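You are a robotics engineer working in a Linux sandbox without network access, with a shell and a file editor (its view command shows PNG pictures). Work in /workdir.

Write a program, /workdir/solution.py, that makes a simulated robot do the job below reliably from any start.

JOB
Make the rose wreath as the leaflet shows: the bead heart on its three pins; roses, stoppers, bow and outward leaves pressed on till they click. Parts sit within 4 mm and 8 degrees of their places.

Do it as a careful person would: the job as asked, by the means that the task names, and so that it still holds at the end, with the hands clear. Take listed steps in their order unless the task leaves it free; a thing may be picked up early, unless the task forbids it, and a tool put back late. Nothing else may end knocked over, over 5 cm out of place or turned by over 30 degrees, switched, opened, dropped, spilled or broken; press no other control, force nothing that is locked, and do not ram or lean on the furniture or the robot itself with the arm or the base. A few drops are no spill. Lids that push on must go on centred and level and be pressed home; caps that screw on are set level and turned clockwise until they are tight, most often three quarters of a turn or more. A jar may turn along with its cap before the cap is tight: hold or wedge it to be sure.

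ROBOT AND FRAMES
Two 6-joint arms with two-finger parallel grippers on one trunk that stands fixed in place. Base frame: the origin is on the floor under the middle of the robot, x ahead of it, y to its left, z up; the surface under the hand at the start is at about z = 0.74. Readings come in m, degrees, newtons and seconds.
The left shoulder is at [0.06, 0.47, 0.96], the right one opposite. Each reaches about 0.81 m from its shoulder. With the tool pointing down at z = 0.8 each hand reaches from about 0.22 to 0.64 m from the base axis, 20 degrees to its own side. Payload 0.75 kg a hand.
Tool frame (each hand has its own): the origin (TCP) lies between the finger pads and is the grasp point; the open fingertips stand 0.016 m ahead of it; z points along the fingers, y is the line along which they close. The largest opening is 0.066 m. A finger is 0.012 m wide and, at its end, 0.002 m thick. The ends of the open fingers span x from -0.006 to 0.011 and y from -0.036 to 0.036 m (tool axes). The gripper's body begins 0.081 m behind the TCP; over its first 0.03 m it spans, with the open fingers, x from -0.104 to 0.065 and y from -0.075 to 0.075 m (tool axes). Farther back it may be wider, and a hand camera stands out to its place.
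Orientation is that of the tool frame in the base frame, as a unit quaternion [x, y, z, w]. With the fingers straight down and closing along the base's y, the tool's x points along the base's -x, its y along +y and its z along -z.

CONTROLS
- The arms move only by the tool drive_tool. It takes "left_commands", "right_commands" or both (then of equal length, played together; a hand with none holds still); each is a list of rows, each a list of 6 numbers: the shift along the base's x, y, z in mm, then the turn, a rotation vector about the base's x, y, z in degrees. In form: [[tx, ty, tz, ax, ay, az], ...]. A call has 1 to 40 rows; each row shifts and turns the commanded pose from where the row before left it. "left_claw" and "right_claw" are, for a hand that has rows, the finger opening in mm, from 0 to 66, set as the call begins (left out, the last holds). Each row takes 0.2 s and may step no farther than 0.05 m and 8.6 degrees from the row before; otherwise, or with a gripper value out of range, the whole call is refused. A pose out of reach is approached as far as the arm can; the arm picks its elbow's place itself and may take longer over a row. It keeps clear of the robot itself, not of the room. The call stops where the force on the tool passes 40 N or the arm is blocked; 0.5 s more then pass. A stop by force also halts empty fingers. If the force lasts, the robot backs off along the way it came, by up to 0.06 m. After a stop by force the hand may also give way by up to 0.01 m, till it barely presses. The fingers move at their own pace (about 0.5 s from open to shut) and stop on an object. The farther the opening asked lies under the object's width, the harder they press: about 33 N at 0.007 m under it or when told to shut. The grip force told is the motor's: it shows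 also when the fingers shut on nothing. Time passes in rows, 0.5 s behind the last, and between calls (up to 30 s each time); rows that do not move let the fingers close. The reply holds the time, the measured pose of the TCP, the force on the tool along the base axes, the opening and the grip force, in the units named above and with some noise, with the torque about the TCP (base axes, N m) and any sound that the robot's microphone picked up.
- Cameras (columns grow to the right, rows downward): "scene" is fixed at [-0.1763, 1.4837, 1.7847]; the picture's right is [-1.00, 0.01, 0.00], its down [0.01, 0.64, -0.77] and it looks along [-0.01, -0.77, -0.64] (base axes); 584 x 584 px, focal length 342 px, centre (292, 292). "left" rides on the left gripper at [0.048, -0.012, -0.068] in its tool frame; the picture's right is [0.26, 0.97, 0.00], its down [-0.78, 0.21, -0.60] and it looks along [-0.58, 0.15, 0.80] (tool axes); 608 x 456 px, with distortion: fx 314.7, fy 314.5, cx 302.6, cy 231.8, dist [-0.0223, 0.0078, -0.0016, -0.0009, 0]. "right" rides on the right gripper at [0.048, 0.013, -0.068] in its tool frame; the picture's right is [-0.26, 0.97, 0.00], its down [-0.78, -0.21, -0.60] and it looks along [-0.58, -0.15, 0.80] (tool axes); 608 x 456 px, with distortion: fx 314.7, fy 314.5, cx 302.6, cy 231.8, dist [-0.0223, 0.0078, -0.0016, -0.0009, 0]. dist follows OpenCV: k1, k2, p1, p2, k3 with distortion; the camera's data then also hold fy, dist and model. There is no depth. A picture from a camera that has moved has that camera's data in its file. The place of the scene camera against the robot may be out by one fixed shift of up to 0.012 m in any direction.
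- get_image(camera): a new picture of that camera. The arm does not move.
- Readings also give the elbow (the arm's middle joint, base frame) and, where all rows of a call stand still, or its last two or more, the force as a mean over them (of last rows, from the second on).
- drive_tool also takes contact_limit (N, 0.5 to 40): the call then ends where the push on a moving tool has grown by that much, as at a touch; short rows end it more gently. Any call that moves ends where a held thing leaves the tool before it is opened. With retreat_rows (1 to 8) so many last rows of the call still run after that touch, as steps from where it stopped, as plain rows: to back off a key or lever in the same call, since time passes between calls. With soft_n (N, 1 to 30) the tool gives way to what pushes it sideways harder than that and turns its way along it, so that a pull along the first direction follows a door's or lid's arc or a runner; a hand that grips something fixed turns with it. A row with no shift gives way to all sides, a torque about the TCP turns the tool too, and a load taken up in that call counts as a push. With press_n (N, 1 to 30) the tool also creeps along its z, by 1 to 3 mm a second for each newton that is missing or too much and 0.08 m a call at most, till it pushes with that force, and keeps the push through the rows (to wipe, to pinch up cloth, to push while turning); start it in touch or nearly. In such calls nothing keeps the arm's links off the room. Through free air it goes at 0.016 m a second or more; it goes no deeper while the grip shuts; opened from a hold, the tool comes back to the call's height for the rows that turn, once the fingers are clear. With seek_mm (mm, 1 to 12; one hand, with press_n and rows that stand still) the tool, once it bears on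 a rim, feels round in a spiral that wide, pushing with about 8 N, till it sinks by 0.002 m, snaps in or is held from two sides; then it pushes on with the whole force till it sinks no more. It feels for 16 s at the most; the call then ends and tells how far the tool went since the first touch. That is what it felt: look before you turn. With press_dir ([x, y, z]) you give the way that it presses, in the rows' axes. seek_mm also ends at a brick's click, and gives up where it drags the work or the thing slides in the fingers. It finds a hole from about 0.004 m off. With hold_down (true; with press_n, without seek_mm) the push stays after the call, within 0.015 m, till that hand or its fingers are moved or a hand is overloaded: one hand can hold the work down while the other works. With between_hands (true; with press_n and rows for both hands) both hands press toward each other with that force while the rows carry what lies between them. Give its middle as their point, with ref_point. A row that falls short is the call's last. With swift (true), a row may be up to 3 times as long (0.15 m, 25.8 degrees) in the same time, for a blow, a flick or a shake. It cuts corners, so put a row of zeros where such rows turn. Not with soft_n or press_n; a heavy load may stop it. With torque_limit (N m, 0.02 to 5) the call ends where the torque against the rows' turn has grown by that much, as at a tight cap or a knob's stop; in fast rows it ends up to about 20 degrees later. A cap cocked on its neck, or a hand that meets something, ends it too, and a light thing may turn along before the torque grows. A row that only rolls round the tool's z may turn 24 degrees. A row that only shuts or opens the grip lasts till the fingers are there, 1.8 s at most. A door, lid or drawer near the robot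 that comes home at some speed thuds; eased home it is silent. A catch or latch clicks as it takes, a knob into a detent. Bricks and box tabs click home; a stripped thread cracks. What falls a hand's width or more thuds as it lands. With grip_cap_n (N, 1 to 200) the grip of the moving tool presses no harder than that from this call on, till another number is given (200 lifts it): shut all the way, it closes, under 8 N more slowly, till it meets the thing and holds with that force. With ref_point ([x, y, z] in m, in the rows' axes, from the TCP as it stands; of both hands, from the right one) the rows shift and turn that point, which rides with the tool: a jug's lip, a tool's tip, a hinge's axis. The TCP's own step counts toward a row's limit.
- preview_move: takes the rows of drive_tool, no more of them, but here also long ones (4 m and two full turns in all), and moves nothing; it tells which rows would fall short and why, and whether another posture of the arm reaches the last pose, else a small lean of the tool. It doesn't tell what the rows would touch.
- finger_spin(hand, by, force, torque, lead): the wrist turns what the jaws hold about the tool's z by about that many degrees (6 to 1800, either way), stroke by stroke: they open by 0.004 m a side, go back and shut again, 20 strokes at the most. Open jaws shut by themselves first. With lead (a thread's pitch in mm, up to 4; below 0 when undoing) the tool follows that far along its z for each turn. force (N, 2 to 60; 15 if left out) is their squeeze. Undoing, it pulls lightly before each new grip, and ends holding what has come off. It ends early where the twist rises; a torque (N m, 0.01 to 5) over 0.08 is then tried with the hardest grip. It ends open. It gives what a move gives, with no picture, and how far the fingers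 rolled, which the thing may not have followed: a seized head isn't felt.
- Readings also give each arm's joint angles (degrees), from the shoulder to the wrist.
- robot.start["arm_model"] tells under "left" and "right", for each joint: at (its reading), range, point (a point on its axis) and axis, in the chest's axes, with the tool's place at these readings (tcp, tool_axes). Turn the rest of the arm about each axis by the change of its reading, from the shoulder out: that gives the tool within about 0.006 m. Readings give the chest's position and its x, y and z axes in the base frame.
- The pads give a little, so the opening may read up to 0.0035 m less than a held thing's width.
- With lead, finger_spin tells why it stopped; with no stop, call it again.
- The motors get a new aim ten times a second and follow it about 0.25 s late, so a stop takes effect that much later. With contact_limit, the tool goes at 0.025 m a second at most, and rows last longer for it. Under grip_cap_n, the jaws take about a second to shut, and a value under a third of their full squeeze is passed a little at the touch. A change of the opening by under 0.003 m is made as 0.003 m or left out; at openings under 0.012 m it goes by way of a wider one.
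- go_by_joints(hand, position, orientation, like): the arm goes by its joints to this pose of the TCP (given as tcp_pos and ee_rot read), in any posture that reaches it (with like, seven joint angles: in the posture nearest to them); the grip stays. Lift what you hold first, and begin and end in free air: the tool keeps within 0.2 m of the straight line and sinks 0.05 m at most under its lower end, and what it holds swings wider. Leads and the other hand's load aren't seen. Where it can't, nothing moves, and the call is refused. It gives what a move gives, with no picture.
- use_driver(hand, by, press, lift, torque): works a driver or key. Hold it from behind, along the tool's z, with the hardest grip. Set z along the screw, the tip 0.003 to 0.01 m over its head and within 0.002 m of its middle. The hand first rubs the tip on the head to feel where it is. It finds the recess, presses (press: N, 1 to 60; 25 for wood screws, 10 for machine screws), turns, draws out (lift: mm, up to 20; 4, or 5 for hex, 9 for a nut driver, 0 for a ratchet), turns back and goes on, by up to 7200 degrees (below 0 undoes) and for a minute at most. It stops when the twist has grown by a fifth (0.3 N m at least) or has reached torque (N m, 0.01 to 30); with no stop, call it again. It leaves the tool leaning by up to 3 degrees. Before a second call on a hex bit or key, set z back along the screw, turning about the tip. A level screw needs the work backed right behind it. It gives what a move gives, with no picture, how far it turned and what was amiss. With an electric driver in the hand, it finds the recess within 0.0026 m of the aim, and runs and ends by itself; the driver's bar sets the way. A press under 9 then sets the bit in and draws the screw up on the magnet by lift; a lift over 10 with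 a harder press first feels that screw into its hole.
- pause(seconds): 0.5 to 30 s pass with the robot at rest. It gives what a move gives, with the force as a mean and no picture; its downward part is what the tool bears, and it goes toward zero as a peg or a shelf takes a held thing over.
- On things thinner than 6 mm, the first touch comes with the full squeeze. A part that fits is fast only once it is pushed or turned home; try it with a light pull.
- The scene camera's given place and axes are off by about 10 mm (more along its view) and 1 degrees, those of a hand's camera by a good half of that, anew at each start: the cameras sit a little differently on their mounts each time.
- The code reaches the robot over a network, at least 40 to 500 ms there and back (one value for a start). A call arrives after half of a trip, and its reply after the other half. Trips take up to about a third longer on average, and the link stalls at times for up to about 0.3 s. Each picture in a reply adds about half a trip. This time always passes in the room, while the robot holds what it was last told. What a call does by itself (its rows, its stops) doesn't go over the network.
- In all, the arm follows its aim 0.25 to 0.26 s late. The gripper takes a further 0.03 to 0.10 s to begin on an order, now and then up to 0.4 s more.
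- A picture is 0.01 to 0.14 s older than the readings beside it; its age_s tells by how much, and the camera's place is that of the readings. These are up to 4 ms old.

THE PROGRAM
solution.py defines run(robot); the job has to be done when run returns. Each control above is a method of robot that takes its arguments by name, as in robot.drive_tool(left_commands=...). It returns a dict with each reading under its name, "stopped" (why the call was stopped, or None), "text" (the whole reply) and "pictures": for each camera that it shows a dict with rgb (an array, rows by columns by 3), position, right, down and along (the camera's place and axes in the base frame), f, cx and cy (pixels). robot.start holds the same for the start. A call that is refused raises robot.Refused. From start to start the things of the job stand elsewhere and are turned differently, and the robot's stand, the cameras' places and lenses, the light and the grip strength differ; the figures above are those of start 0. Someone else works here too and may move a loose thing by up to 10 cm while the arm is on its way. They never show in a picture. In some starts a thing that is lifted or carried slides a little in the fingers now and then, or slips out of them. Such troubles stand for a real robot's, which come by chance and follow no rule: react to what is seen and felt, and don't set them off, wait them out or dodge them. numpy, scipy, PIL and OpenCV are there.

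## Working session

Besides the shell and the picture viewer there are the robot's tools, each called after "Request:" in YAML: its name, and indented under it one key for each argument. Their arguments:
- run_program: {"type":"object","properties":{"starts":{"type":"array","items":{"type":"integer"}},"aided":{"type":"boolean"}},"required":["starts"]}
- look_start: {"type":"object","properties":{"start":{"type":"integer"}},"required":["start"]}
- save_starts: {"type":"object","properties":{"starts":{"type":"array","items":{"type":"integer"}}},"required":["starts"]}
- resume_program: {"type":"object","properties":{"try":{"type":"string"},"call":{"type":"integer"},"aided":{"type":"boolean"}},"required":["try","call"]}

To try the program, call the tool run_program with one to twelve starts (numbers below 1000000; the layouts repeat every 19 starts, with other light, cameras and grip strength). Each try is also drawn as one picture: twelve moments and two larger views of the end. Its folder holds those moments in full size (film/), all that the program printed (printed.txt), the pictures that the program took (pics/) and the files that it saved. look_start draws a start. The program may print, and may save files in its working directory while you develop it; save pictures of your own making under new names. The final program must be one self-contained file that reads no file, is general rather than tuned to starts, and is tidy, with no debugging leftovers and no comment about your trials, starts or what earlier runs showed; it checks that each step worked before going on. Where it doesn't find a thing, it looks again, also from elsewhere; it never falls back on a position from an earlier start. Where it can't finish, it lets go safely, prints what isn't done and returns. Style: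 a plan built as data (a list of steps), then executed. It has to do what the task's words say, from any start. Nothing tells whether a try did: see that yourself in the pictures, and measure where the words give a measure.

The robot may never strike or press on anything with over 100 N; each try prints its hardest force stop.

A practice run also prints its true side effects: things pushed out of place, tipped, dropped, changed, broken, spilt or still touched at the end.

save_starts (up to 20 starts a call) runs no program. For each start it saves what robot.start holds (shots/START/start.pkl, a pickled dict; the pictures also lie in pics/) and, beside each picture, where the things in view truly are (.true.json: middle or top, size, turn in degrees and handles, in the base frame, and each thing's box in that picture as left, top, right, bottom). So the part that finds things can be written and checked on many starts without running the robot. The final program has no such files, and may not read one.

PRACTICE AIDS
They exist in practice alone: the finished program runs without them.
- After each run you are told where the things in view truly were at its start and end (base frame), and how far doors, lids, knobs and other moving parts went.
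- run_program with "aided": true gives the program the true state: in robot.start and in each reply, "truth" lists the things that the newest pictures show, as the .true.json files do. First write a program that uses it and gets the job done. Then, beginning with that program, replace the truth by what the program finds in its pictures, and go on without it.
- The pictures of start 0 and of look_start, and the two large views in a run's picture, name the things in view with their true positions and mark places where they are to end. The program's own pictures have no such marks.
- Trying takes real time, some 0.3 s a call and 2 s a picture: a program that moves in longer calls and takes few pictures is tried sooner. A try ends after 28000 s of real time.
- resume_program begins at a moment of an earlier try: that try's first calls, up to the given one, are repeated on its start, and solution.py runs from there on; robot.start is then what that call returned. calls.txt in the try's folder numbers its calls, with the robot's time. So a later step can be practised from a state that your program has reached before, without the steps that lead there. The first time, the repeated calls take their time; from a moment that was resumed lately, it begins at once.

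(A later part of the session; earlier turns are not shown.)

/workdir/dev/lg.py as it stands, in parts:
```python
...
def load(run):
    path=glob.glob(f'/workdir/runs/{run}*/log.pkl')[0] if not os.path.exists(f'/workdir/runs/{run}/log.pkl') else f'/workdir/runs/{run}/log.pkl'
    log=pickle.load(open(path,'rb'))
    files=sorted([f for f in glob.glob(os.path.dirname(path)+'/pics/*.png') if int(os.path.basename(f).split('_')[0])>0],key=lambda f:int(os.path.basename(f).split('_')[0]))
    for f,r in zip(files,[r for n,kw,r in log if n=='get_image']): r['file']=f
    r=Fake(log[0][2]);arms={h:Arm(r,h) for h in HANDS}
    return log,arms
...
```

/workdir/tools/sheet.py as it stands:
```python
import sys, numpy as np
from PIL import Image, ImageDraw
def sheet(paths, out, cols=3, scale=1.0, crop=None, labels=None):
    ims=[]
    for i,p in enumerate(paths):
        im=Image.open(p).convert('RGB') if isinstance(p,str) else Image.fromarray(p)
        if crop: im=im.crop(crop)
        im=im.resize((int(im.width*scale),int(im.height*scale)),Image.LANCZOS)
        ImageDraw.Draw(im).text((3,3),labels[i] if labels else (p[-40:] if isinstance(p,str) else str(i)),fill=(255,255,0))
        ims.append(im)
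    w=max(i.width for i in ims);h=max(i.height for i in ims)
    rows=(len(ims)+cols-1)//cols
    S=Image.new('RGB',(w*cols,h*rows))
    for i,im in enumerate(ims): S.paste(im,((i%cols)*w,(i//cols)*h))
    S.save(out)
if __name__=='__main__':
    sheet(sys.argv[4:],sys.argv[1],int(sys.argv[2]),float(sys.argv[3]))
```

Request:
run_program:
  starts: [0,2,3,4]
  aided: true

```text
start 0: the program ran to its end; ended at 1930 s after 905 calls; force stops 0; side effects: none; picture: runs/011_start0/film.png
truly, at the start (base frame, m): pegged heart form middle [0.392, 0.17, 0.762], turned -90.0 degrees; leaf sprig middle [0.28, 0.443, 0.75], turned -76.0 degrees; leaf sprig middle [0.264, 0.244, 0.75], turned -80.0 degrees; leaf sprig middle [0.57, 0.576, 0.75], turned -151.0 degrees; leaf sprig middle [0.594, 0.311, 0.75], turned 27.0 degrees; eyelet bead heart middle [0.373, 0.52, 0.747], turned -88.0 degrees; cream silk rose middle [0.378, -0.063, 0.76], turned -17.0 degrees; cream silk rose middle [0.261, -0.055, 0.76], turned -43.0 degrees; cream silk rose middle [0.555, -0.237, 0.76], turned -19.0 degrees; pink silk rose middle [0.261, -0.135, 0.76], turned 51.0 degrees; pink silk rose middle [0.445, -0.245, 0.76], turned 2.0 degrees; red silk rose middle [0.238, -0.227, 0.76], turned 146.0 degrees; red silk rose middle [0.378, -0.136, 0.76], turned 170.0 degrees; pink silk rose middle [0.606, -0.157, 0.76], turned -16.0 degrees; pink silk rose middle [0.576, -0.078, 0.76], turned -92.0 degrees; pink silk rose middle [0.347, -0.216, 0.76], turned -53.0 degrees
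truly, at the end (base frame, m): pegged heart form middle [0.383, 0.173, 0.762], turned -90.0 degrees; leaf sprig middle [0.406, 0.342, 0.774], turned 14.0 degrees; leaf sprig middle [0.533, 0.069, 0.774], turned -113.0 degrees; leaf sprig middle [0.531, 0.281, 0.774], turned -65.0 degrees; leaf sprig middle [0.411, 0.003, 0.774], turned 169.0 degrees; eyelet bead heart middle [0.374, 0.521, 0.747], turned -88.0 degrees; cream silk rose middle [0.455, 0.137, 0.784], turned -2.0 degrees; cream silk rose middle [0.455, 0.209, 0.784], turned -152.0 degrees; cream silk rose middle [0.312, 0.173, 0.784], turned 27.0 degrees; pink silk rose middle [0.354, 0.145, 0.784], turned 75.0 degrees; pink silk rose middle [0.354, 0.201, 0.784], turned 124.0 degrees; red silk rose middle [0.238, -0.227, 0.76], turned 146.0 degrees; red silk rose middle [0.403, 0.2, 0.784], turned 41.0 degrees; pink silk rose middle [0.451, 0.082, 0.784], turned 61.0 degrees; pink silk rose middle [0.451, 0.264, 0.784], turned 90.0 degrees; pink silk rose middle [0.4, 0.253, 0.784], turned 7.0 degrees

start 2: the program ran to its end; ended at 1857 s after 864 calls; force stops 0; side effects: rw bow is still touched; picture: runs/011_start2/film.png
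truly, at the start (base frame, m): pegged heart form middle [0.356, 0.07, 0.762], turned -90.0 degrees; leaf sprig middle [0.256, 0.297, 0.75], turned -84.0 degrees; leaf sprig middle [0.255, 0.177, 0.75], turned -132.0 degrees; leaf sprig middle [0.524, 0.342, 0.75], turned 121.0 degrees; leaf sprig middle [0.56, 0.517, 0.75], turned -77.0 degrees; eyelet bead heart middle [0.34, 0.427, 0.747], turned -87.0 degrees; cream silk rose middle [0.503, -0.315, 0.76], turned 10.0 degrees; cream silk rose middle [0.358, -0.179, 0.76], turned -157.0 degrees; cream silk rose middle [0.425, -0.326, 0.76], turned -3.0 degrees; pink silk rose middle [0.246, -0.208, 0.76], turned -179.0 degrees; pink silk rose middle [0.558, -0.123, 0.76], turned -20.0 degrees; red silk rose middle [0.235, -0.363, 0.76], turned -21.0 degrees; red silk rose middle [0.436, -0.185, 0.76], turned -108.0 degrees; pink silk rose middle [0.523, -0.236, 0.76], turned 54.0 degrees; pink silk rose middle [0.61, -0.314, 0.76], turned -6.0 degrees; pink silk rose middle [0.317, -0.348, 0.76], turned -44.0 degrees
truly, at the end (base frame, m): pegged heart form middle [0.343, 0.05, 0.762], turned -89.0 degrees; leaf sprig middle [0.221, 0.171, 0.75], turned -1.0 degrees; leaf sprig middle [0.489, 0.161, 0.774], turned -65.0 degrees; leaf sprig middle [0.364, 0.219, 0.774], turned 13.0 degrees; eyelet bead heart middle [0.34, 0.427, 0.747], turned -87.0 degrees; cream silk rose middle [0.273, 0.048, 0.784], turned -133.0 degrees; cream silk rose middle [0.415, 0.087, 0.784], turned -144.0 degrees; pink silk rose middle [0.315, 0.021, 0.784], turned 12.0 degrees; pink silk rose middle [0.359, 0.13, 0.784], turned 13.0 degrees; red silk rose middle [0.363, 0.077, 0.784], turned 125.0 degrees; pink silk rose middle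 [0.314, 0.077, 0.784], turned 22.0 degrees; pink silk rose middle [0.223, -0.139, 0.76], turned 123.0 degrees; red stopper middle [0.456, 0.052, 0.777], turned -49.0 degrees; red stopper middle [0.286, 0.133, 0.777], turned -150.0 degrees; red stopper middle [0.29, -0.037, 0.777], turned -159.0 degrees; pink bow middle [0.202, 0.047, 0.789], turned -90.0 degrees
    result = getattr(arr, method)(*args, **kwds)
TypeError: unsupported operand type(s) for *: 'NoneType' and 'float'

start 3: the program ran to its end; ended at 2666 s after 1317 calls; force stops 0; side effects: none; picture: runs/011_start3/film.png
truly, at the start (base frame, m): pegged heart form middle [0.392, 0.07, 0.762], turned -90.0 degrees; leaf sprig middle [0.352, 0.399, 0.75], turned -108.0 degrees; leaf sprig middle [0.305, 0.189, 0.75], turned -101.0 degrees; leaf sprig middle [0.636, 0.54, 0.75], turned 14.0 degrees; leaf sprig middle [0.573, 0.425, 0.75], turned -90.0 degrees; eyelet bead heart middle [0.37, 0.408, 0.747], turned -90.0 degrees; cream silk rose middle [0.429, -0.146, 0.76], turned -80.0 degrees; cream silk rose middle [0.25, -0.233, 0.76], turned 95.0 degrees; cream silk rose middle [0.529, -0.189, 0.76], turned 88.0 degrees; pink silk rose middle [0.597, -0.284, 0.76], turned 150.0 degrees; pink silk rose middle [0.633, -0.183, 0.76], turned -17.0 degrees; red silk rose middle [0.288, -0.315, 0.76], turned 160.0 degrees; red silk rose middle [0.372, -0.38, 0.76], turned -81.0 degrees; pink silk rose middle [0.339, -0.167, 0.76], turned -118.0 degrees; pink silk rose middle [0.258, -0.145, 0.76], turned -2.0 degrees; pink silk rose middle [0.44, -0.228, 0.76], turned 159.0 degrees
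truly, at the end (base frame, m): pegged heart form middle [0.388, 0.048, 0.762], turned -89.0 degrees; leaf sprig middle [0.411, 0.217, 0.774], turned 11.0 degrees; leaf sprig middle [0.414, -0.119, 0.783], turned 164.0 degrees; leaf sprig middle [0.539, -0.056, 0.774], turned -115.0 degrees; leaf sprig middle [0.536, 0.156, 0.774], turned -67.0 degrees; eyelet bead heart middle [0.37, 0.408, 0.747], turned -90.0 degrees; cream silk rose middle [0.43, -0.151, 0.76], turned -77.0 degrees; cream silk rose middle [0.25, -0.233, 0.76], turned 95.0 degrees; cream silk rose middle [0.227, -0.081, 0.76], turned 117.0 degrees; pink silk rose middle [0.457, -0.043, 0.784], turned 136.0 degrees; pink silk rose middle [0.456, 0.139, 0.784], turned 100.0 degrees; red silk rose middle [0.409, 0.021, 0.784], turned 46.0 degrees; red silk rose middle [0.408, 0.075, 0.784], turned -169.0 degrees; pink silk rose middle [0.36, 0.019, 0.784], turned -141.0 degrees; pink silk rose middle [0.359, 0.075, 0.784], turned 34.0 degrees; pink silk rose middle [0.406, -0.032, 0.784], turned -179.0 degrees

start 4: the program ran to its end; ended at 2341 s after 1095 calls; force stops 0; side effects: none; picture: runs/011_start4/film.png
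truly, at the start (base frame, m): pegged heart form middle [0.392, 0.07, 0.762], turned -90.0 degrees; leaf sprig middle [0.255, 0.32, 0.75], turned -80.0 degrees; leaf sprig middle [0.327, 0.215, 0.75], turned -84.0 degrees; leaf sprig middle [0.577, 0.466, 0.75], turned 90.0 degrees; leaf sprig middle [0.536, 0.309, 0.75], turned 84.0 degrees; eyelet bead heart middle [0.356, 0.415, 0.747], turned -89.0 degrees; cream silk rose middle [0.515, -0.327, 0.76], turned 85.0 degrees; cream silk rose middle [0.323, -0.151, 0.76], turned 156.0 degrees; cream silk rose middle [0.467, -0.176, 0.76], turned 166.0 degrees; pink silk rose middle [0.298, -0.282, 0.76], turned 71.0 degrees; pink silk rose middle [0.394, -0.22, 0.76], turned 94.0 degrees; red silk rose middle [0.336, -0.359, 0.76], turned 154.0 degrees; red silk rose middle [0.602, -0.284, 0.76], turned 101.0 degrees; pink silk rose middle [0.552, -0.167, 0.76], turned -25.0 degrees; pink silk rose middle [0.521, -0.252, 0.76], turned 114.0 degrees; pink silk rose middle [0.443, -0.293, 0.76], turned 171.0 degrees
truly, at the end (base frame, m): pegged heart form middle [0.386, 0.064, 0.762], turned -90.0 degrees; leaf sprig middle [0.41, 0.233, 0.774], turned 11.0 degrees; leaf sprig middle [0.258, 0.147, 0.75], turned -45.0 degrees; leaf sprig middle [0.534, 0.172, 0.774], turned -67.0 degrees; leaf sprig middle [0.537, -0.039, 0.774], turned -114.0 degrees; eyelet bead heart middle [0.356, 0.415, 0.747], turned -89.0 degrees; cream silk rose middle [0.316, 0.064, 0.784], turned 133.0 degrees; cream silk rose middle [0.459, 0.101, 0.784], turned -154.0 degrees; cream silk rose middle [0.459, 0.029, 0.784], turned 144.0 degrees; pink silk rose middle [0.229, -0.1, 0.76], turned 20.0 degrees; pink silk rose middle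 [0.456, -0.026, 0.784], turned -178.0 degrees; red silk rose middle [0.407, 0.091, 0.784], turned 53.0 degrees; red silk rose middle [0.407, 0.037, 0.784], turned 158.0 degrees; pink silk rose middle [0.552, -0.167, 0.76], turned -25.0 degrees; pink silk rose middle [0.358, 0.092, 0.784], turned 130.0 degrees; pink silk rose middle [0.405, -0.016, 0.784], turned -153.0 degrees
```

```bash
cd /workdir; for s in 0 2 3 4; do echo "=== $s"; grep -E '^(red|cream|pink|bead|stop|leaf|bow|TROUBLE|END|Trace|  File|[A-Za-z]*Error)' runs/011_start$s/out.txt | cut -c1-170; done
```

```text
=== 0
red rose [30.0, 27.0] left from [376.0, -140.0] cost 3.83 lean 32.0 via None call 57
red rose [30.0, -27.0] right from [238.0, -234.0] cost 5.45 lean 37.0 via None call 78
TROUBLE the fingers did not get down to the red rose
red rose [30.0, -27.0] right from [238.0, -234.0] cost 5.45 lean 37.0 via None call 107
TROUBLE the fingers did not get down to the red rose
red rose [30.0, -27.0] right from [238.0, -234.0] cost 5.45 lean 37.0 via None call 135
TROUBLE the fingers did not get down to the red rose
red rose [30.0, -27.0] right from [238.0, -234.0] cost 5.45 lean 37.0 via None call 163
TROUBLE the fingers did not get down to the red rose
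red rose [30.0, -27.0] right from [238.0, -234.0] cost 5.45 lean 37.0 via None call 191
TROUBLE the fingers did not get down to the red rose
red rose [30.0, -27.0] right from [238.0, -232.0] cost 5.44 lean 37.0 via None call 219
TROUBLE the fingers did not get down to the red rose
TROUBLE the red rose could not be brought to its place
cream rose [82.0, 36.0] left from [264.0, -60.0] cost 0.06 lean 8.0 via None call 268
cream rose [82.0, -36.0] left from [376.0, -70.0] cost 0.82 lean 16.0 via None call 287
cream rose [-61.0, 0.0] right from [556.0, -240.0] cost 4.94 lean 32.0 via None call 334
pink rose [-19.0, -28.0] left from [262.0, -136.0] cost 1.38 lean 22.0 via None call 355
pink rose [-19.0, 28.0] right from [446.0, -246.0] cost 5.72 lean 8.0 via [244.0, -44.0] call 381
pink rose [-19.0, 28.0] left from [243.52, -45.7] cost 0.98 lean 0.0 via None call 397
pink rose [27.0, -80.0] right from [452.0, -96.0] cost 1.55 lean 22.0 via None call 422
pink rose [27.0, 80.0] right from [348.0, -220.0] cost 5.08 lean 8.0 via [244.0, -44.0] call 446
pink rose [27.0, 80.0] left from [244.78, -44.61] cost 0.06 lean 8.0 via None call 459
pink rose [78.0, -91.0] right from [606.0, -160.0] cost 5.72 lean 16.0 via [324.0, 36.0] call 487
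pink rose [78.0, -91.0] left from [325.1, 38.14] cost 0.09 lean 0.0 via None call 503
pink rose [78.0, 91.0] right from [576.0, -80.0] cost 6.11 lean 22.0 via [324.0, 36.0] call 523
pink rose [78.0, 91.0] left from [324.39, 36.58] cost 0.06 lean 0.0 via None call 539
bead heart [0.0, 0.0] left from [365.71, 516.87] cost 5.73 lean 7.0 via None call 562
TROUBLE the bead heart is no longer where it was
bead heart [0.0, 0.0] left from [365.76, 516.76] cost 5.73 lean 7.0 via None call 585
TROUBLE the bead heart is no longer where it was
bead heart [0.0, 0.0] left from [365.75, 516.99] cost 5.73 lean 7.0 via None call 608
TROUBLE the bead heart is no longer where it was
bead heart [0.0, 0.0] left from [365.79, 516.88] cost 5.73 lean 7.0 via None call 631
TROUBLE the bead heart is no longer where it was
bead heart [0.0, 0.0] left from [365.75, 516.97] cost 5.73 lean 7.0 via None call 654
TROUBLE the bead heart is no longer where it was
bead heart [0.0, 0.0] left from [365.67, 516.89] cost 5.73 lean 7.0 via None call 677
TROUBLE the bead heart is no longer where it was
TROUBLE the bead heart could not be brought to its place
stopper [123.0, 0.0] left from [426.0, 500.0] cost 0.06 lean 0.0 via None call 721
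stopper [-46.0, 85.0] left from [644.0, 646.0] cost 0.7 lean 16.0 via None call 741
stopper [-46.0, -85.0] left from [702.0, 420.0] cost 8.94 lean 32.0 via None call 768
leaf sprig [140.7, 97.9] left from [563.27, 589.16] cost 0.06 lean 0.0 via None call 793
leaf sprig [140.7, -97.9] left from [248.11, 235.47] cost 1.48 lean 8.0 via None call 814
leaf sprig [39.3, 150.1] left from [266.64, 435.9] cost 0.25 lean 0.0 via None call 835
leaf sprig [39.3, -150.1] left from [609.54, 291.46] cost 1.19 lean 0.0 via None call 855
bow [-126.0, 0.0] left from [278.16, 31.65] cost 0.06 lean 0.0 via None call 876
END cpu 228.62056315 wall 1739.8265309333801 calls 905
=== 2
red rose [30.0, 27.0] right from [440.0, -184.0] cost 1.59 lean 22.0 via None call 57
red rose [30.0, -27.0] right from [244.0, -362.0] cost 0.48 lean 8.0 via None call 88
cream rose [82.0, 36.0] right from [428.0, -326.0] cost 5.15 lean 32.0 via None call 108
cream rose [82.0, -36.0] right from [510.0, -312.0] cost 0.91 lean 16.0 via None call 137
cream rose [-61.0, 0.0] right from [360.0, -178.0] cost 0.05 lean 8.0 via None call 162
pink rose [-19.0, -28.0] right from [248.0, -214.0] cost 0.11 lean 0.0 via None call 183
pink rose [-19.0, 28.0] right from [616.0, -308.0] cost 2.98 lean 16.0 via None call 203
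pink rose [27.0, -80.0] right from [528.0, -232.0] cost 0.05 lean 8.0 via None call 230
pink rose [27.0, 80.0] right from [558.0, -124.0] cost 3.56 lean 27.0 via None call 253
pink rose [78.0, -91.0] right from [324.0, -346.0] cost 0.11 lean 0.0 via None call 291
pink rose [78.0, 91.0] right from [426.0, -398.0] cost 6.22 lean 0.0 via [228.0, -140.0] call 311
pink rose [78.0, 91.0] left from [226.84, -140.99] cost 1.76 lean 16.0 via None call 325
TROUBLE the fingers did not get down to the pink rose
pink rose [78.0, 91.0] left from [226.0, -140.0] cost 1.76 lean 16.0 via None call 354
TROUBLE the fingers did not get down to the pink rose
pink rose [78.0, 91.0] left from [224.0, -144.0] cost 1.96 lean 16.0 via None call 382
TROUBLE the fingers did not get down to the pink rose
pink rose [78.0, 91.0] left from [226.0, -140.0] cost 1.76 lean 16.0 via None call 410
TROUBLE the fingers did not get down to the pink rose
pink rose [78.0, 91.0] left from [224.0, -144.0] cost 1.96 lean 16.0 via None call 438
TROUBLE the fingers did not get down to the pink rose
TROUBLE the pink rose could not be brought to its place
bead heart [0.0, 0.0] left from [326.13, 427.78] cost 0.02 lean 0.0 via None call 487
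TROUBLE the bead heart is no longer where it was
bead heart [0.0, 0.0] left from [326.01, 427.81] cost 0.02 lean 0.0 via None call 510
TROUBLE the bead heart is no longer where it was
bead heart [0.0, 0.0] left from [326.1, 427.84] cost 0.02 lean 0.0 via None call 533
TROUBLE the bead heart is no longer where it was
bead heart [0.0, 0.0] left from [326.11, 427.81] cost 0.02 lean 0.0 via None call 556
TROUBLE the bead heart is no longer where it was
bead heart [0.0, 0.0] left from [326.14, 427.7] cost 0.02 lean 0.0 via None call 579
TROUBLE the bead heart is no longer where it was
bead heart [0.0, 0.0] left from [326.15, 427.72] cost 0.02 lean 0.0 via None call 602
TROUBLE the bead heart is no longer where it was
TROUBLE the bead heart could not be brought to its place
stopper [123.0, 0.0] left from [588.0, 292.0] cost 0.08 lean 8.0 via None call 646
stopper [-46.0, 85.0] left from [408.0, 380.0] cost 0.06 lean 8.0 via None call 665
stopper [-46.0, -85.0] left from [724.0, 338.0] cost 17.5 lean 32.0 via [324.0, -124.0] call 685
stopper [-46.0, -85.0] right from [326.19, -125.32] cost 0.05 lean 0.0 via None call 700
leaf sprig [140.7, 97.9] left from [241.93, 189.04] cost 0.06 lean 0.0 via None call 721
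leaf sprig [140.7, -97.9] left from [539.4, 357.78] cost 4.05 lean 22.0 via None call 744
leaf sprig [39.3, 150.1] left from [538.11, 515.32] cost 0.06 lean 0.0 via None call 763
leaf sprig [39.3, -150.1] left from [236.85, 292.57] cost 6.56 lean 0.0 via [228.0, 148.0] call 782
leaf sprig [39.3, -150.1] right from [227.22, 148.77] cost 2.14 lean 22.0 via None call 797
TROUBLE the fingers did not get down to the leaf sprig
TROUBLE no leaf sprig is in sight and in reach
bow [-126.0, 0.0] right from [262.87, -65.75] cost 4.08 lean 10.0 via None call 846
Traceback (most recent call last):
  File "solution.py", line 1445, in run
  File "solution.py", line 1454, in go
  File "solution.py", line 1400, in do
  File "solution.py", line 1283, in press_on
  File "solution.py", line 1306, in thread
  File "solution.py", line 1407, in show
TypeError: unsupported operand type(s) for *: 'NoneType' and 'float'
END cpu 222.523294371 wall 1678.3064250946045 calls 864
=== 3
red rose [30.0, 27.0] right from [382.0, -380.0] cost 2.84 lean 27.0 via None call 69
red rose [30.0, -27.0] right from [296.0, -314.0] cost 0.92 lean 16.0 via None call 93
cream rose [82.0, 36.0] right from [532.0, -180.0] cost 5.08 lean 8.0 via [228.0, -76.0] call 117
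cream rose [82.0, 36.0] left from [232.56, -75.79] cost 0.05 lean 8.0 via None call 132
TROUBLE the fingers did not get down to the cream rose
cream rose [82.0, 36.0] left from [230.0, -78.0] cost 0.05 lean 8.0 via None call 161
TROUBLE the fingers did not get down to the cream rose
cream rose [82.0, 36.0] left from [230.0, -78.0] cost 0.05 lean 8.0 via None call 189
TROUBLE the fingers did not get down to the cream rose
cream rose [82.0, 36.0] left from [230.0, -78.0] cost 0.05 lean 8.0 via None call 217
TROUBLE the fingers did not get down to the cream rose
cream rose [82.0, 36.0] left from [230.0, -78.0] cost 0.05 lean 8.0 via None call 245
TROUBLE the fingers did not get down to the cream rose
TROUBLE the cream rose could not be brought to its place
cream rose [82.0, -36.0] left from [230.0, -78.0] cost 0.16 lean 8.0 via None call 294
TROUBLE the fingers did not get down to the cream rose
cream rose [82.0, -36.0] left from [230.0, -78.0] cost 0.16 lean 8.0 via None call 322
TROUBLE the fingers did not get down to the cream rose
cream rose [82.0, -36.0] left from [230.0, -78.0] cost 0.16 lean 8.0 via None call 350
TROUBLE the fingers did not get down to the cream rose
cream rose [82.0, -36.0] left from [230.0, -78.0] cost 0.16 lean 8.0 via None call 378
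TROUBLE the fingers did not get down to the cream rose
cream rose [82.0, -36.0] left from [230.0, -78.0] cost 0.16 lean 8.0 via None call 406
TROUBLE the fingers did not get down to the cream rose
cream rose [82.0, -36.0] left from [230.0, -78.0] cost 0.16 lean 8.0 via None call 434
TROUBLE the fingers did not get down to the cream rose
TROUBLE the cream rose could not be brought to its place
cream rose [-61.0, 0.0] left from [230.0, -78.0] cost 0.05 lean 8.0 via None call 483
TROUBLE the fingers did not get down to the cream rose
cream rose [-61.0, 0.0] left from [230.0, -78.0] cost 0.05 lean 8.0 via None call 511
TROUBLE the fingers did not get down to the cream rose
cream rose [-61.0, 0.0] left from [230.0, -78.0] cost 0.05 lean 8.0 via None call 539
TROUBLE the fingers did not get down to the cream rose
cream rose [-61.0, 0.0] left from [230.0, -78.0] cost 0.05 lean 8.0 via None call 567
TROUBLE the fingers did not get down to the cream rose
cream rose [-61.0, 0.0] left from [230.0, -78.0] cost 0.05 lean 8.0 via None call 595
TROUBLE the fingers did not get down to the cream rose
cream rose [-61.0, 0.0] left from [230.0, -78.0] cost 0.05 lean 8.0 via None call 623
TROUBLE the fingers did not get down to the cream rose
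TROUBLE the cream rose could not be brought to its place
pink rose [-19.0, -28.0] right from [344.0, -164.0] cost 0.32 lean 8.0 via None call 672
pink rose [-19.0, 28.0] left from [264.0, -140.0] cost 1.63 lean 22.0 via None call 705
pink rose [27.0, -80.0] right from [444.0, -222.0] cost 0.05 lean 8.0 via None call 733
pink rose [27.0, 80.0] right from [516.0, -294.0] cost 5.59 lean 8.0 via [292.0, -108.0] call 755
pink rose [27.0, 80.0] left from [290.89, -109.11] cost 0.78 lean 16.0 via None call 769
pink rose [78.0, -91.0] right from [602.0, -280.0] cost 0.59 lean 8.0 via None call 795
pink rose [78.0, 91.0] right from [638.0, -176.0] cost 6.18 lean 22.0 via [244.0, 132.0] call 818
pink rose [78.0, 91.0] left from [245.54, 131.93] cost 0.05 lean 0.0 via None call 834
bead heart [0.0, 0.0] left from [357.58, 412.54] cost 5.68 lean 0.0 via None call 856
TROUBLE the bead heart is no longer where it was
bead heart [0.0, 0.0] left from [357.7, 412.64] cost 5.68 lean 0.0 via None call 879
TROUBLE the bead heart is no longer where it was
bead heart [0.0, 0.0] left from [357.59, 412.51] cost 5.68 lean 0.0 via None call 902
TROUBLE the bead heart is no longer where it was
bead heart [0.0, 0.0] left from [357.69, 412.72] cost 5.68 lean 0.0 via None call 925
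TROUBLE the bead heart is no longer where it was
bead heart [0.0, 0.0] left from [357.77, 412.63] cost 5.68 lean 0.0 via None call 948
TROUBLE the bead heart is no longer where it was
bead heart [0.0, 0.0] left from [357.57, 412.6] cost 5.68 lean 0.0 via None call 971
TROUBLE the bead heart is no longer where it was
TROUBLE the bead heart could not be brought to its place
stopper [123.0, 0.0] left from [578.0, 236.0] cost 0.26 lean 8.0 via None call 1015
stopper [-46.0, 85.0] left from [552.0, 284.0] cost 0.05 lean 8.0 via None call 1034
stopper [-46.0, -85.0] left from [656.0, 336.0] cost 4.61 lean 16.0 via None call 1054
leaf sprig [140.7, 97.9] left from [553.22, 430.28] cost 0.05 lean 0.0 via None call 1078
leaf sprig [140.7, -97.9] left from [641.71, 529.64] cost 7.7 lean 27.0 via None call 1101
leaf sprig [39.3, 150.1] left from [333.96, 408.08] cost 0.05 lean 0.0 via None call 1124
leaf sprig [39.3, -150.1] left from [288.25, 195.32] cost 5.47 lean 0.0 via [228.0, 100.0] call 1144
leaf sprig [39.3, -150.1] right from [229.66, 100.76] cost 0.67 lean 8.0 via None call 1160
TROUBLE the leaf sprig did not go on its peg
bow [-126.0, 0.0] left from [287.29, -29.68] cost 3.06 lean 8.0 via None call 1260
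END cpu 402.199655544 wall 2431.533126115799 calls 1317
=== 4
red rose [30.0, 27.0] right from [596.0, -282.0] cost 2.13 lean 27.0 via None call 57
TROUBLE the red rose is no longer where it was
red rose [30.0, 27.0] right from [332.0, -360.0] cost 2.56 lean 27.0 via None call 80
red rose [30.0, -27.0] right from [556.0, -368.0] cost 0.65 lean 16.0 via None call 103
cream rose [82.0, 36.0] left from [318.0, -150.0] cost 4.33 lean 27.0 via None call 124
cream rose [82.0, -36.0] right from [462.0, -172.0] cost 2.18 lean 22.0 via None call 150
cream rose [-61.0, 0.0] right from [512.0, -322.0] cost 0.18 lean 8.0 via None call 176
pink rose [-19.0, -28.0] right from [420.0, -370.0] cost 0.68 lean 8.0 via None call 199
pink rose [-19.0, 28.0] right from [516.0, -248.0] cost 3.82 lean 16.0 via None call 218
pink rose [27.0, -80.0] right from [438.0, -294.0] cost 0.05 lean 8.0 via None call 238
pink rose [27.0, 80.0] right from [294.0, -278.0] cost 5.15 lean 0.0 via [228.0, -92.0] call 258
pink rose [27.0, 80.0] left from [229.3, -93.24] cost 0.17 lean 8.0 via None call 273
TROUBLE the fingers did not get down to the pink rose
pink rose [27.0, 80.0] left from [228.0, -98.0] cost 0.25 lean 8.0 via None call 302
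TROUBLE the fingers did not get down to the pink rose
pink rose [27.0, 80.0] left from [226.0, -98.0] cost 0.25 lean 8.0 via None call 330
TROUBLE the fingers did not get down to the pink rose
pink rose [27.0, 80.0] left from [226.0, -98.0] cost 0.25 lean 8.0 via None call 358
TROUBLE the fingers did not get down to the pink rose
pink rose [27.0, 80.0] left from [228.0, -98.0] cost 0.25 lean 8.0 via None call 386
TROUBLE the fingers did not get down to the pink rose
TROUBLE the pink rose could not be brought to its place
pink rose [78.0, -91.0] right from [388.0, -216.0] cost 1.11 lean 8.0 via None call 435
pink rose [78.0, 91.0] left from [228.0, -98.0] cost 0.25 lean 8.0 via None call 458
TROUBLE the fingers did not get down to the pink rose
pink rose [78.0, 91.0] left from [226.0, -98.0] cost 0.25 lean 8.0 via None call 487
TROUBLE the fingers did not get down to the pink rose
pink rose [78.0, 91.0] left from [226.0, -98.0] cost 0.25 lean 8.0 via None call 515
TROUBLE the fingers did not get down to the pink rose
pink rose [78.0, 91.0] left from [228.0, -98.0] cost 0.25 lean 8.0 via None call 543
TROUBLE the fingers did not get down to the pink rose
pink rose [78.0, 91.0] left from [226.0, -98.0] cost 0.25 lean 8.0 via None call 571
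TROUBLE the fingers did not get down to the pink rose
pink rose [78.0, 91.0] left from [228.0, -98.0] cost 0.25 lean 8.0 via None call 599
TROUBLE the fingers did not get down to the pink rose
TROUBLE the pink rose could not be brought to its place
bead heart [0.0, 0.0] left from [338.29, 416.73] cost 0.02 lean 0.0 via None call 648
TROUBLE the bead heart is no longer where it was
bead heart [0.0, 0.0] left from [338.34, 416.62] cost 0.02 lean 0.0 via None call 671
TROUBLE the bead heart is no longer where it was
bead heart [0.0, 0.0] left from [338.24, 416.85] cost 0.02 lean 0.0 via None call 694
TROUBLE the bead heart is no longer where it was
bead heart [0.0, 0.0] left from [338.36, 416.82] cost 0.02 lean 0.0 via None call 717
TROUBLE the bead heart is no longer where it was
bead heart [0.0, 0.0] left from [338.28, 416.79] cost 0.02 lean 0.0 via None call 740
TROUBLE the bead heart is no longer where it was
bead heart [0.0, 0.0] left from [338.37, 416.77] cost 0.02 lean 0.0 via None call 763
TROUBLE the bead heart is no longer where it was
TROUBLE the bead heart could not be brought to its place
stopper [123.0, 0.0] left from [522.0, 560.0] cost 0.27 lean 8.0 via None call 807
stopper [-46.0, 85.0] left from [510.0, 398.0] cost 0.05 lean 8.0 via None call 828
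stopper [-46.0, -85.0] left from [614.0, 328.0] cost 0.06 lean 8.0 via None call 850
leaf sprig [140.7, 97.9] left from [591.44, 470.64] cost 0.06 lean 0.0 via None call 871
leaf sprig [140.7, -97.9] left from [305.02, 213.31] cost 8.44 lean 0.0 via [244.0, 132.0] call 892
leaf sprig [140.7, -97.9] right from [243.34, 131.79] cost 5.06 lean 22.0 via None call 906
TROUBLE the fingers did not get down to the leaf sprig
leaf sprig [140.7, -97.9] left from [551.69, 309.76] cost 8.99 lean 0.0 via [228.0, 20.0] call 934
leaf sprig [140.7, -97.9] left from [228.47, 20.12] cost 5.7 lean 27.0 via None call 948
leaf sprig [39.3, 150.1] left from [231.88, 314.12] cost 0.21 lean 0.0 via None call 969
leaf sprig [39.3, -150.1] left from [543.58, 159.34] cost 30.38 lean 8.0 via [228.0, 4.0] call 991
TROUBLE the leaf sprig is no longer where it was
leaf sprig [39.3, -150.1] right from [242.23, 132.8] cost 2.36 lean 16.0 via None call 1016
TROUBLE the fingers did not get down to the leaf sprig
TROUBLE no leaf sprig is in sight and in reach
bow [-126.0, 0.0] left from [279.01, -31.49] cost 0.09 lean 0.0 via None call 1065
END cpu 355.66706629 wall 2065.358535051346 calls 1095
```

```bash
cd /workdir/dev; cat > an35.py <<'E'
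from lg import *
from collections import Counter
for run in ['011_start0','011_start2','011_start3','011_start4']:
    log,arms=load(run);seen=set()
    for n,kw,r in log:
        if n=='drive_tool':
            ex=[k for k in r if not any(k.startswith(p) for p in('left_','right_','chest','clock','stopped','pictures','n','heard'))]
            if ex or r['stopped']:
                s='left' if 'left_commands' in kw else 'right';a=arms[s];a.reply=r
                key=(str(ex),tuple(np.round(r[s+'_tcp_pos'],2)))
                if key in seen: continue
                seen.add(key)
                print(run[-1],r['n'],s,r['stopped'],[(k[:60],str(r[k])[:100]) for k in ex],np.round(r[s+'_tcp_pos'],3),np.degrees(a.joints).round())
E
python3 an35.py | cut -c1-330 | head -70
```

```text
0 1 right None [("right joints allow a turn about the tool's z of", '[170.0, -170.0]')] [ 0.297 -0.419  0.987] [ 11. -20. 125.   1.  76.  -1.]
0 2 left None [("left joints allow a turn about the tool's z of", '[170.0, -170.0]')] [0.369 0.194 0.939] [-41.  14.  95.  -1.  72.  -1.]
0 4 left None [("left joints allow a turn about the tool's z of", '[220.0, -120.0]')] [0.38  0.152 0.918] [-44.  25.  82.  -2.  78. -52.]
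0 6 left None [("left joints allow a turn about the tool's z of", '[270.0, -70.0]')] [0.382 0.11  0.951] [-49.  28.  71.   3.  83. -98.]
0 8 left None [("left joints allow a turn about the tool's z of", '[210.0, -130.0]')] [0.353 0.23  0.87 ] [-45.   6. 125.  18.  33. -41.]
0 10 left None [("left joints allow a turn about the tool's z of", '[130.0, -220.0]')] [0.322 0.206 0.86 ] [-40.   6. 127. -19.  31.  43.]
0 12 left None [("left joints allow a turn about the tool's z of", '[70.0, -270.0]')] [0.429 0.223 0.952] [-34.  21.  82.  -0.  80.  98.]
0 14 left None [("left joints allow a turn about the tool's z of", '[120.0, -220.0]')] [0.394 0.199 0.92 ] [-42.  21.  88.   7.  76.  48.]
0 16 left None [("left joints allow a turn about the tool's z of", '[170.0, -170.0]')] [0.412 0.155 0.902] [-43.  44.  55.   2. 103.  -1.]
0 18 left None [("left joints allow a turn about the tool's z of", '[200.0, -140.0]')] [0.364 0.133 0.861] [-50.  26.  93.   5.  59. -30.]
0 20 left None [("left joints allow a turn about the tool's z of", '[170.0, -170.0]')] [0.295 0.422 0.988] [-12. -21. 125.   1.  76.  -0.]
0 21 right None [("right joints allow a turn about the tool's z of", '[170.0, -170.0]')] [0.318 0.035 0.928] [63. 51. 34. -0. 96.  1.]
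0 23 right None [("right joints allow a turn about the tool's z of", '[220.0, -120.0]')] [0.346 0.018 0.928] [ 60.  55.  27.  -1. 101. -50.]
0 25 right None [("right joints allow a turn about the tool's z of", '[270.0, -80.0]')] [ 0.38  -0.008  0.957] [ 54.  50.  31.   3. 100. -95.]
0 27 right None [("right joints allow a turn about the tool's z of", '[200.0, -150.0]')] [0.345 0.105 0.871] [ 61.  55.  39.   9.  68. -26.]
0 29 right None [("right joints allow a turn about the tool's z of", '[170.0, -180.0]')] [0.364 0.096 0.856] [62. 44. 69. -1. 33.  3.]
0 31 right None [("right joints allow a turn about the tool's z of", '[140.0, -200.0]')] [0.382 0.097 0.878] [ 63.  58.  34. -10.  69.  31.]
0 33 right None [("right joints allow a turn about the tool's z of", '[70.0, -270.0]')] [0.285 0.045 0.96 ] [ 67.  55.  21.  -1. 107.  96.]
0 35 right None [("right joints allow a turn about the tool's z of", '[120.0, -220.0]')] [0.306 0.033 0.935] [ 61.  53.  30.   7. 101.  52.]
0 37 right None [("right joints allow a turn about the tool's z of", '[170.0, -170.0]')] [ 0.294 -0.018  0.909] [ 61.  55.  33.   3. 113.   2.]
0 39 right None [("right joints allow a turn about the tool's z of", '[200.0, -150.0]')] [0.391 0.037 0.866] [ 55.  60.  28.   4.  87. -25.]
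0 41 right None [("right joints allow a turn about the tool's z of", '[140.0, -200.0]')] [ 0.449 -0.131  1.032] [42. 32. 48. -2. 97. 31.]
0 43 right None [("right joints allow a turn about the tool's z of", '[170.0, -180.0]')] [ 0.447 -0.358  1.04 ] [15.  5. 88.  2. 82.  4.]
0 45 right None [("right joints allow a turn about the tool's z of", '[150.0, -190.0]')] [ 0.227 -0.358  1.035] [ 33. -30. 123.   1.  87.  23.]
0 47 right None [("right joints allow a turn about the tool's z of", '[120.0, -220.0]')] [ 0.23  -0.117  1.025] [64.  7. 88.  1. 86. 52.]
0 50 left None [("left joints allow a turn about the tool's z of", '[190.0, -150.0]')] [0.459 0.204 1.017] [-35.  23.  67.   4.  88. -23.]
0 52 left None [("left joints allow a turn about the tool's z of", '[150.0, -190.0]')] [0.474 0.502 1.034] [ 5.  9. 84. -0. 84. 16.]
0 54 left None [("left joints allow a turn about the tool's z of", '[150.0, -190.0]')] [0.222 0.503 1.034] [ 10. -37. 127.   1.  90.  22.]
0 56 left None [("left joints allow a turn about the tool's z of", '[220.0, -130.0]')] [0.23  0.23  1.024] [-56. -10. 108.   2.  85. -45.]
0 58 left None [("left joints allow a turn about the tool's z of", '[180.0, -170.0]')] [ 0.374 -0.126  0.811] [-63.  59.  46.   3.  46.  -4.]
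0 60 left None [("left joints allow a turn about the tool's z of", '[180.0, -170.0]')] [ 0.377 -0.132  0.792] [-63.  61.  47.   4.  41.  -5.]
0 61 left None [("left joints allow a turn about the tool's z of", '[180.0, -170.0]')] [ 0.376 -0.132  0.772] [-63.  63.  47.   4.  39.  -4.]
0 64 left None [("left joints allow a turn about the tool's z of", '[20.0, -320.0]')] [0.421 0.191 0.938] [-33.  51.  41. -12. 124. 153.]
0 66 left None [("left joints allow a turn about the tool's z of", '[10.0, -330.0]')] [0.414 0.2   0.853] [-33.  49.  59. -10. 104. 157.]
0 68 left None [("left joints allow a turn about the tool's z of", '[10.0, -330.0]')] [0.419 0.198 0.839] [-33.  51.  59. -10. 103. 158.]
0 69 left None [("left joints allow a turn about the tool's z of", '[10.0, -330.0]')] [0.421 0.198 0.828] [-33.  52.  58. -10. 102. 158.]
0 70 left None [("left joints allow a turn about the tool's z of", '[10.0, -330.0]')] [0.419 0.198 0.816] [-33.  53.  58. -10. 101. 158.]
0 71 left None [("left joints allow a turn about the tool's z of", '[10.0, -330.0]')] [0.42  0.198 0.811] [-33.  54.  58.  -9. 100. 158.]
0 72 left None [("left joints allow a turn about the tool's z of", '[10.0, -330.0]')] [0.421 0.198 0.801] [-33.  54.  59.  -9.  99. 158.]
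0 77 left None [("left joints allow a turn about the tool's z of", '[10.0, -330.0]')] [0.42  0.199 0.85 ] [-33.  50.  58.  -9. 104. 158.]
0 79 left None [("left joints allow a turn about the tool's z of", '[170.0, -170.0]')] [0.302 0.418 0.985] [-14. -16. 122.   2.  79.   3.]
0 81 right None [("right joints allow a turn about the tool's z of", '[10.0, -330.0]')] [ 0.239 -0.232  0.83 ] [ 66.  27. 109. -19.  79. 157.]
0 83 right None [('right hand out of reach, approached as far as the arm can', "row 3 (row 3: the arm would meet the robot's body; short by 0.01 m and 1.0 degrees)"), ("right joints allow a turn about the tool's z of", '[10.0, -120.0]')] [ 0.238 -0.228  0.813] [ 66.  29. 109. -19.  76. 158.]
0 86 right None [('right hand out of reach, approached as far as the arm can', "row 4 (row 4: the arm would meet the robot's body; short by 0.004 m and 0.0 degrees)"), ("right joints allow a turn about the tool's z of", '[10.0, -120.0]')] [ 0.237 -0.225  0.814] [ 66.  29. 109. -19.  77. 158.]
0 88 right None [("right joints allow a turn about the tool's z of", '[20.0, -330.0]')] [ 0.236 -0.232  0.847] [ 66.  25. 108. -19.  83. 156.]
0 90 right None [("right joints allow a turn about the tool's z of", '[20.0, -320.0]')] [ 0.238 -0.229  0.905] [ 66.  18. 106. -19.  91. 153.]
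0 91 right None [("right joints allow a turn about the tool's z of", '[140.0, -200.0]')] [ 0.449 -0.128  1.024] [42. 33. 48. -1. 97. 31.]
0 93 right None [("right joints allow a turn about the tool's z of", '[170.0, -180.0]')] [ 0.45  -0.358  1.033] [15.  6. 88.  2. 82.  4.]
0 95 right None [("right joints allow a turn about the tool's z of", '[150.0, -190.0]')] [ 0.229 -0.36   1.035] [ 32. -30. 123.   1.  87.  22.]
0 97 right None [("right joints allow a turn about the tool's z of", '[120.0, -220.0]')] [ 0.228 -0.121  1.032] [64.  6. 88.  1. 87. 52.]
0 99 right None [("right joints allow a turn about the tool's z of", '[170.0, -170.0]')] [ 0.296 -0.416  0.98 ] [ 12. -19. 125.   2.  75.   0.]
0 100 left None [("left joints allow a turn about the tool's z of", '[190.0, -150.0]')] [0.46  0.206 1.021] [-35.  23.  66.   4.  89. -23.]
0 104 left None [("left joints allow a turn about the tool's z of", '[150.0, -190.0]')] [0.22  0.504 1.035] [ 10. -38. 127.   1.  90.  22.]
0 106 left None [("left joints allow a turn about the tool's z of", '[220.0, -130.0]')] [0.233 0.227 1.025] [-56.  -9. 107.   2.  85. -44.]
0 108 left None [("left joints allow a turn about the tool's z of", '[170.0, -170.0]')] [0.295 0.424 0.982] [-12. -20. 126.   1.  75.   0.]
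0 109 right None [("right joints allow a turn about the tool's z of", '[10.0, -330.0]')] [ 0.233 -0.234  0.832] [ 66.  26. 110. -19.  79. 158.]
0 111 right None [('right hand out of reach, approached as far as the arm can', "row 3 (row 3: the arm would meet the robot's body; short by 0.01 m and 0.0 degrees)"), ("right joints allow a turn about the tool's z of", '[10.0, -120.0]')] [ 0.235 -0.226  0.815] [ 66.  28. 109. -19.  76. 158.]
0 121 right None [("right joints allow a turn about the tool's z of", '[170.0, -180.0]')] [ 0.445 -0.356  1.034] [16.  5. 89.  2. 82.  5.]
0 130 left None [("left joints allow a turn about the tool's z of", '[150.0, -190.0]')] [0.475 0.502 1.032] [ 5.  9. 84. -1. 84. 16.]
0 136 left None [("left joints allow a turn about the tool's z of", '[170.0, -170.0]')] [0.295 0.424 0.984] [-12. -20. 125.   1.  76.  -0.]
0 160 left None [("left joints allow a turn about the tool's z of", '[150.0, -190.0]')] [0.226 0.507 1.035] [ 11. -36. 127.   1.  90.  23.]
0 164 left None [("left joints allow a turn about the tool's z of", '[170.0, -170.0]')] [0.293 0.425 0.985] [-11. -21. 126.   1.  76.   1.]
0 186 left None [("left joints allow a turn about the tool's z of", '[150.0, -190.0]')] [0.472 0.505 1.03 ] [ 5.  8. 85. -1. 83. 17.]
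0 188 left None [("left joints allow a turn about the tool's z of", '[150.0, -190.0]')] [0.228 0.5   1.033] [  9. -36. 127.   1.  89.  21.]
0 190 left None [("left joints allow a turn about the tool's z of", '[220.0, -120.0]')] [0.222 0.229 1.022] [-57. -11. 109.   2.  84. -46.]
0 192 left None [("left joints allow a turn about the tool's z of", '[170.0, -170.0]')] [0.298 0.427 0.984] [-11. -19. 125.   1.  76.   2.]
0 195 right None [('right hand out of reach, approached as far as the arm can', "row 2 (row 2: the arm would meet the robot's body; short by 0.003 m and 0.0 degrees)"), ("right joints allow a turn about the tool's z of", '[10.0, -330.0]')] [ 0.237 -0.224  0.815] [ 66.  28. 109. -19.  76. 158.]
0 216 left None [("left joints allow a turn about the tool's z of", '[150.0, -190.0]')] [0.225 0.504 1.038] [ 11. -37. 126.   1.  90.  23.]
0 237 right None [("right joints allow a turn about the tool's z of", '[120.0, -220.0]')] [ 0.224 -0.121  1.025] [64.  6. 89.  1. 86. 53.]
0 250 left None [("left joints allow a turn about the tool's z of", '[210.0, -130.0]')] [0.23  0.227 1.079] [-56.  -9.  97.   2.  96. -44.]Traceback (most recent call last):
  File "/workdir/dev/an35.py", line 13, in <module>
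    print(run[-1],r['n'],s,r['stopped'],[(k[:60],str(r[k])[:100]) for k in ex],np.round(r[s+'_tcp_pos'],3),np.degrees(a.joints).round())
    ~~~~~^^^^^^^^^^^^^^^^^^^^^^^^^^^^^^^^^^^^^^^^^^^^^^^^^^^^^^^^^^^^^^^^^^^^^^^^^^^^^^^^^^^^^^^^^^^^^^^^^^^^^^^^^^^^^^^^^^^^^^^^^^^^^^^
BrokenPipeError: [Errno 32] Broken pipe
```

```bash
cd /workdir; grep -A4 -m1 '^bead heart' runs/011_start0/out.txt | cut -c1-200; grep -A4 -m1 '^bead heart' runs/011_start2/out.txt| cut -c1-200; grep -A16 '^bow' runs/011_start2/out.txt | cut -c1-200; grep -A32 '^leaf sprig \[39.3, -150.1\] right' runs/011_start3/out.txt | cut -c1-200
```

```text
bead heart [0.0, 0.0] left from [365.71, 516.87] cost 5.73 lean 7.0 via None call 562
   inspect [-0.42, -0.61] 0.93 0.08
TROUBLE the bead heart is no longer where it was
survey {'red rose': [[238.0, -232.0]], 'cream rose': [], 'pink rose': [], 'bead heart': [[366.0, 517.0]], 'leaf sprig': [[248.0, 236.0], [608.0, 291.0], [266.0, 436.0], [563.0, 589.0]], 'bow': [[278.0
bead heart [0.0, 0.0] left from [365.76, 516.76] cost 5.73 lean 7.0 via None call 585
bead heart [0.0, 0.0] left from [326.13, 427.78] cost 0.02 lean 0.0 via None call 487
   inspect [-0.59, 0.52] 0.96 0.04
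TROUBLE the bead heart is no longer where it was
survey {'red rose': [], 'cream rose': [], 'pink rose': [[226.0, -140.0]], 'bead heart': [[326.0, 428.0]], 'leaf sprig': [[540.0, 358.0], [237.0, 292.0], [538.0, 515.0], [242.0, 189.0]], 'bow': [[263.0
bead heart [0.0, 0.0] left from [326.01, 427.81] cost 0.02 lean 0.0 via None call 510
bow [-126.0, 0.0] right from [262.87, -65.75] cost 4.08 lean 10.0 via None call 846
   inspect [-0.91, 0.22] 0.93 0.94
   at [0.54, -0.72, 0.84] 1
   shut [-0.79, 0.52, 0.01] [-0.01, -0.2, -1.81] 0.83 w 11.0 g 33.0 grip [0.05, -0.71, 23.41]
   same 0.82 0.84
   held [0.05, -0.02, -0.0] [-0.05, -0.08, 0.02] q 0.82 w 11.0
   same 0.81 0.85
   held [0.04, -0.01, -0.02] [-0.1, -0.14, 0.04] q 0.81 w 11.0
   form [0.25, 1.21] 2.09 rough [0.12, 1.02] q 0.74 [0.13, 0.03, 0.18, 0.0, 0.0, 0.0]
     near [7.58, 0.13, 23.11] rot [0.1, -0.1, -0.3] F [-1.1, -3.8, 0.7] 
     in [9.83, 0.79, 15.27] rot [0.1, -0.1, -0.8] F [0.9, -6.5, 7.8] 
     more [9.76, 0.99, 15.36] rot [0.2, -0.3, -0.6] F [1.2, -5.0, 10.1] 
     near [9.54, -0.85, 17.55] rot [-0.3, -0.1, -0.8] F [4.0, 3.6, -4.2] 
     in [9.52, 0.65, 16.72] rot [-0.0, -0.3, -0.8] F [2.6, -2.2, 3.5] 
Traceback (most recent call last):
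  File "solution.py", line 1445, in run
    try: go(robot)
leaf sprig [39.3, -150.1] right from [229.66, 100.76] cost 0.67 lean 8.0 via None call 1160
   inspect [-0.47, 0.46] 0.76 1.0
   at [1.15, 1.58, 3.02] 0.6
   shut [0.86, -0.14, 0.01] [0.02, -0.01, 1.45] 0.44 w 10.8 g 33.0 grip [4.35, -0.77, 24.55]
   same 0.88 0.9
   held [-0.11, -0.01, -0.03] [0.01, -0.16, -0.01] q 0.88 w 10.8
   same 0.89 0.9
   held [-0.14, -0.01, -0.04] [0.01, -0.24, -0.02] q 0.89 w 10.8
   form [-0.04, 0.15] 1.33 rough [0.35, 0.67] q 0.83 [0.04, 0.04, 0.02, 1.0, 0.03, 1.0]
     near [-1.83, -0.11, 21.07] rot [-0.2, -0.0, 0.2] F [-0.3, -0.3, 1.0] 
     in [-0.45, 2.49, 10.47] rot [0.3, -0.3, -0.1] F [0.2, 1.1, 3.6] 
     more [-0.9, 2.35, 7.85] rot [0.2, -0.3, -0.1] F [-0.0, 2.0, 4.1] 
     down [-1.2, 2.65, 6.25] rot [0.2, -0.3, -0.2] F [-2.7, -2.0, 8.6] 
     press 4 [-1.05, 2.68, 5.87] rot [0.3, -0.4, -0.3] F [-2.8, -2.0, 14.0] 
     press 8 [-1.03, 2.81, 5.73] rot [0.6, -0.6, -0.4] F [-3.1, -3.7, 17.8] 
     press 12 [-0.92, 2.69, 5.63] rot [0.5, -0.3, -0.5] F [-5.0, -5.4, 21.6] 
     press 16 [-0.81, 2.86, 3.02] rot [0.9, -0.4, -0.6] F [-0.2, 0.3, 23.6] 
     press 20 [-0.9, 2.75, 2.61] rot [0.8, -0.2, -0.8] F [-2.6, -3.2, 24.8] 
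     press 24 [-0.9, 2.76, 0.52] rot [0.9, -0.4, -0.7] F [-0.2, -1.0, 25.0] 
     press 28 [-0.97, 2.8, -3.46] rot [1.0, -0.2, -0.7] F [1.7, 1.3, 25.3] 
     press 32 [-0.78, 2.42, -5.49] rot [1.3, -0.0, -1.0] F [1.6, 0.8, 26.1] 
   same 0.0 0.0
   held [-0.14, -0.01, -0.04] [0.01, -0.24, -0.02] q 0.0 w 14.9
   same 0.0 0.0
   held [-0.14, -0.01, -0.04] [0.01, -0.24, -0.02] q 0.0 w 14.9
   form [0.06, -0.51] 1.21 rough [0.34, 0.08] q 0.81 [0.06, 0.04, 0.02, 1.0, 0.03, 1.0]
     near [-0.61, -1.48, 20.83] rot [-0.0, -0.0, -0.0] F [-0.3, -0.1, 1.5] 
     in [-0.01, -0.98, 7.43] rot [0.1, 0.0, -0.1] F [0.1, 0.2, 1.1] 
     down [0.43, 0.07, 5.11] rot [0.5, -0.2, 0.0] F [-0.5, -0.3, 6.4] 
     press 4 [0.7, 0.77, 5.06] rot [0.7, -0.3, -0.0] F [-0.8, -0.8, 10.1] 
     press 8 [-3.49, 0.2, -5.06] rot [0.1, 0.4, 0.1] F [0.5, 0.7, 10.5] 
     press 12 [-3.37, -0.04, -5.28] rot [-0.0, 0.3, -0.0] F [1.7, 1.9, 10.3] 
     press 16 [-3.27, -0.02, -5.67] rot [0.5, 0.2, -0.1] F [1.7, 1.7, 14.4] 
```

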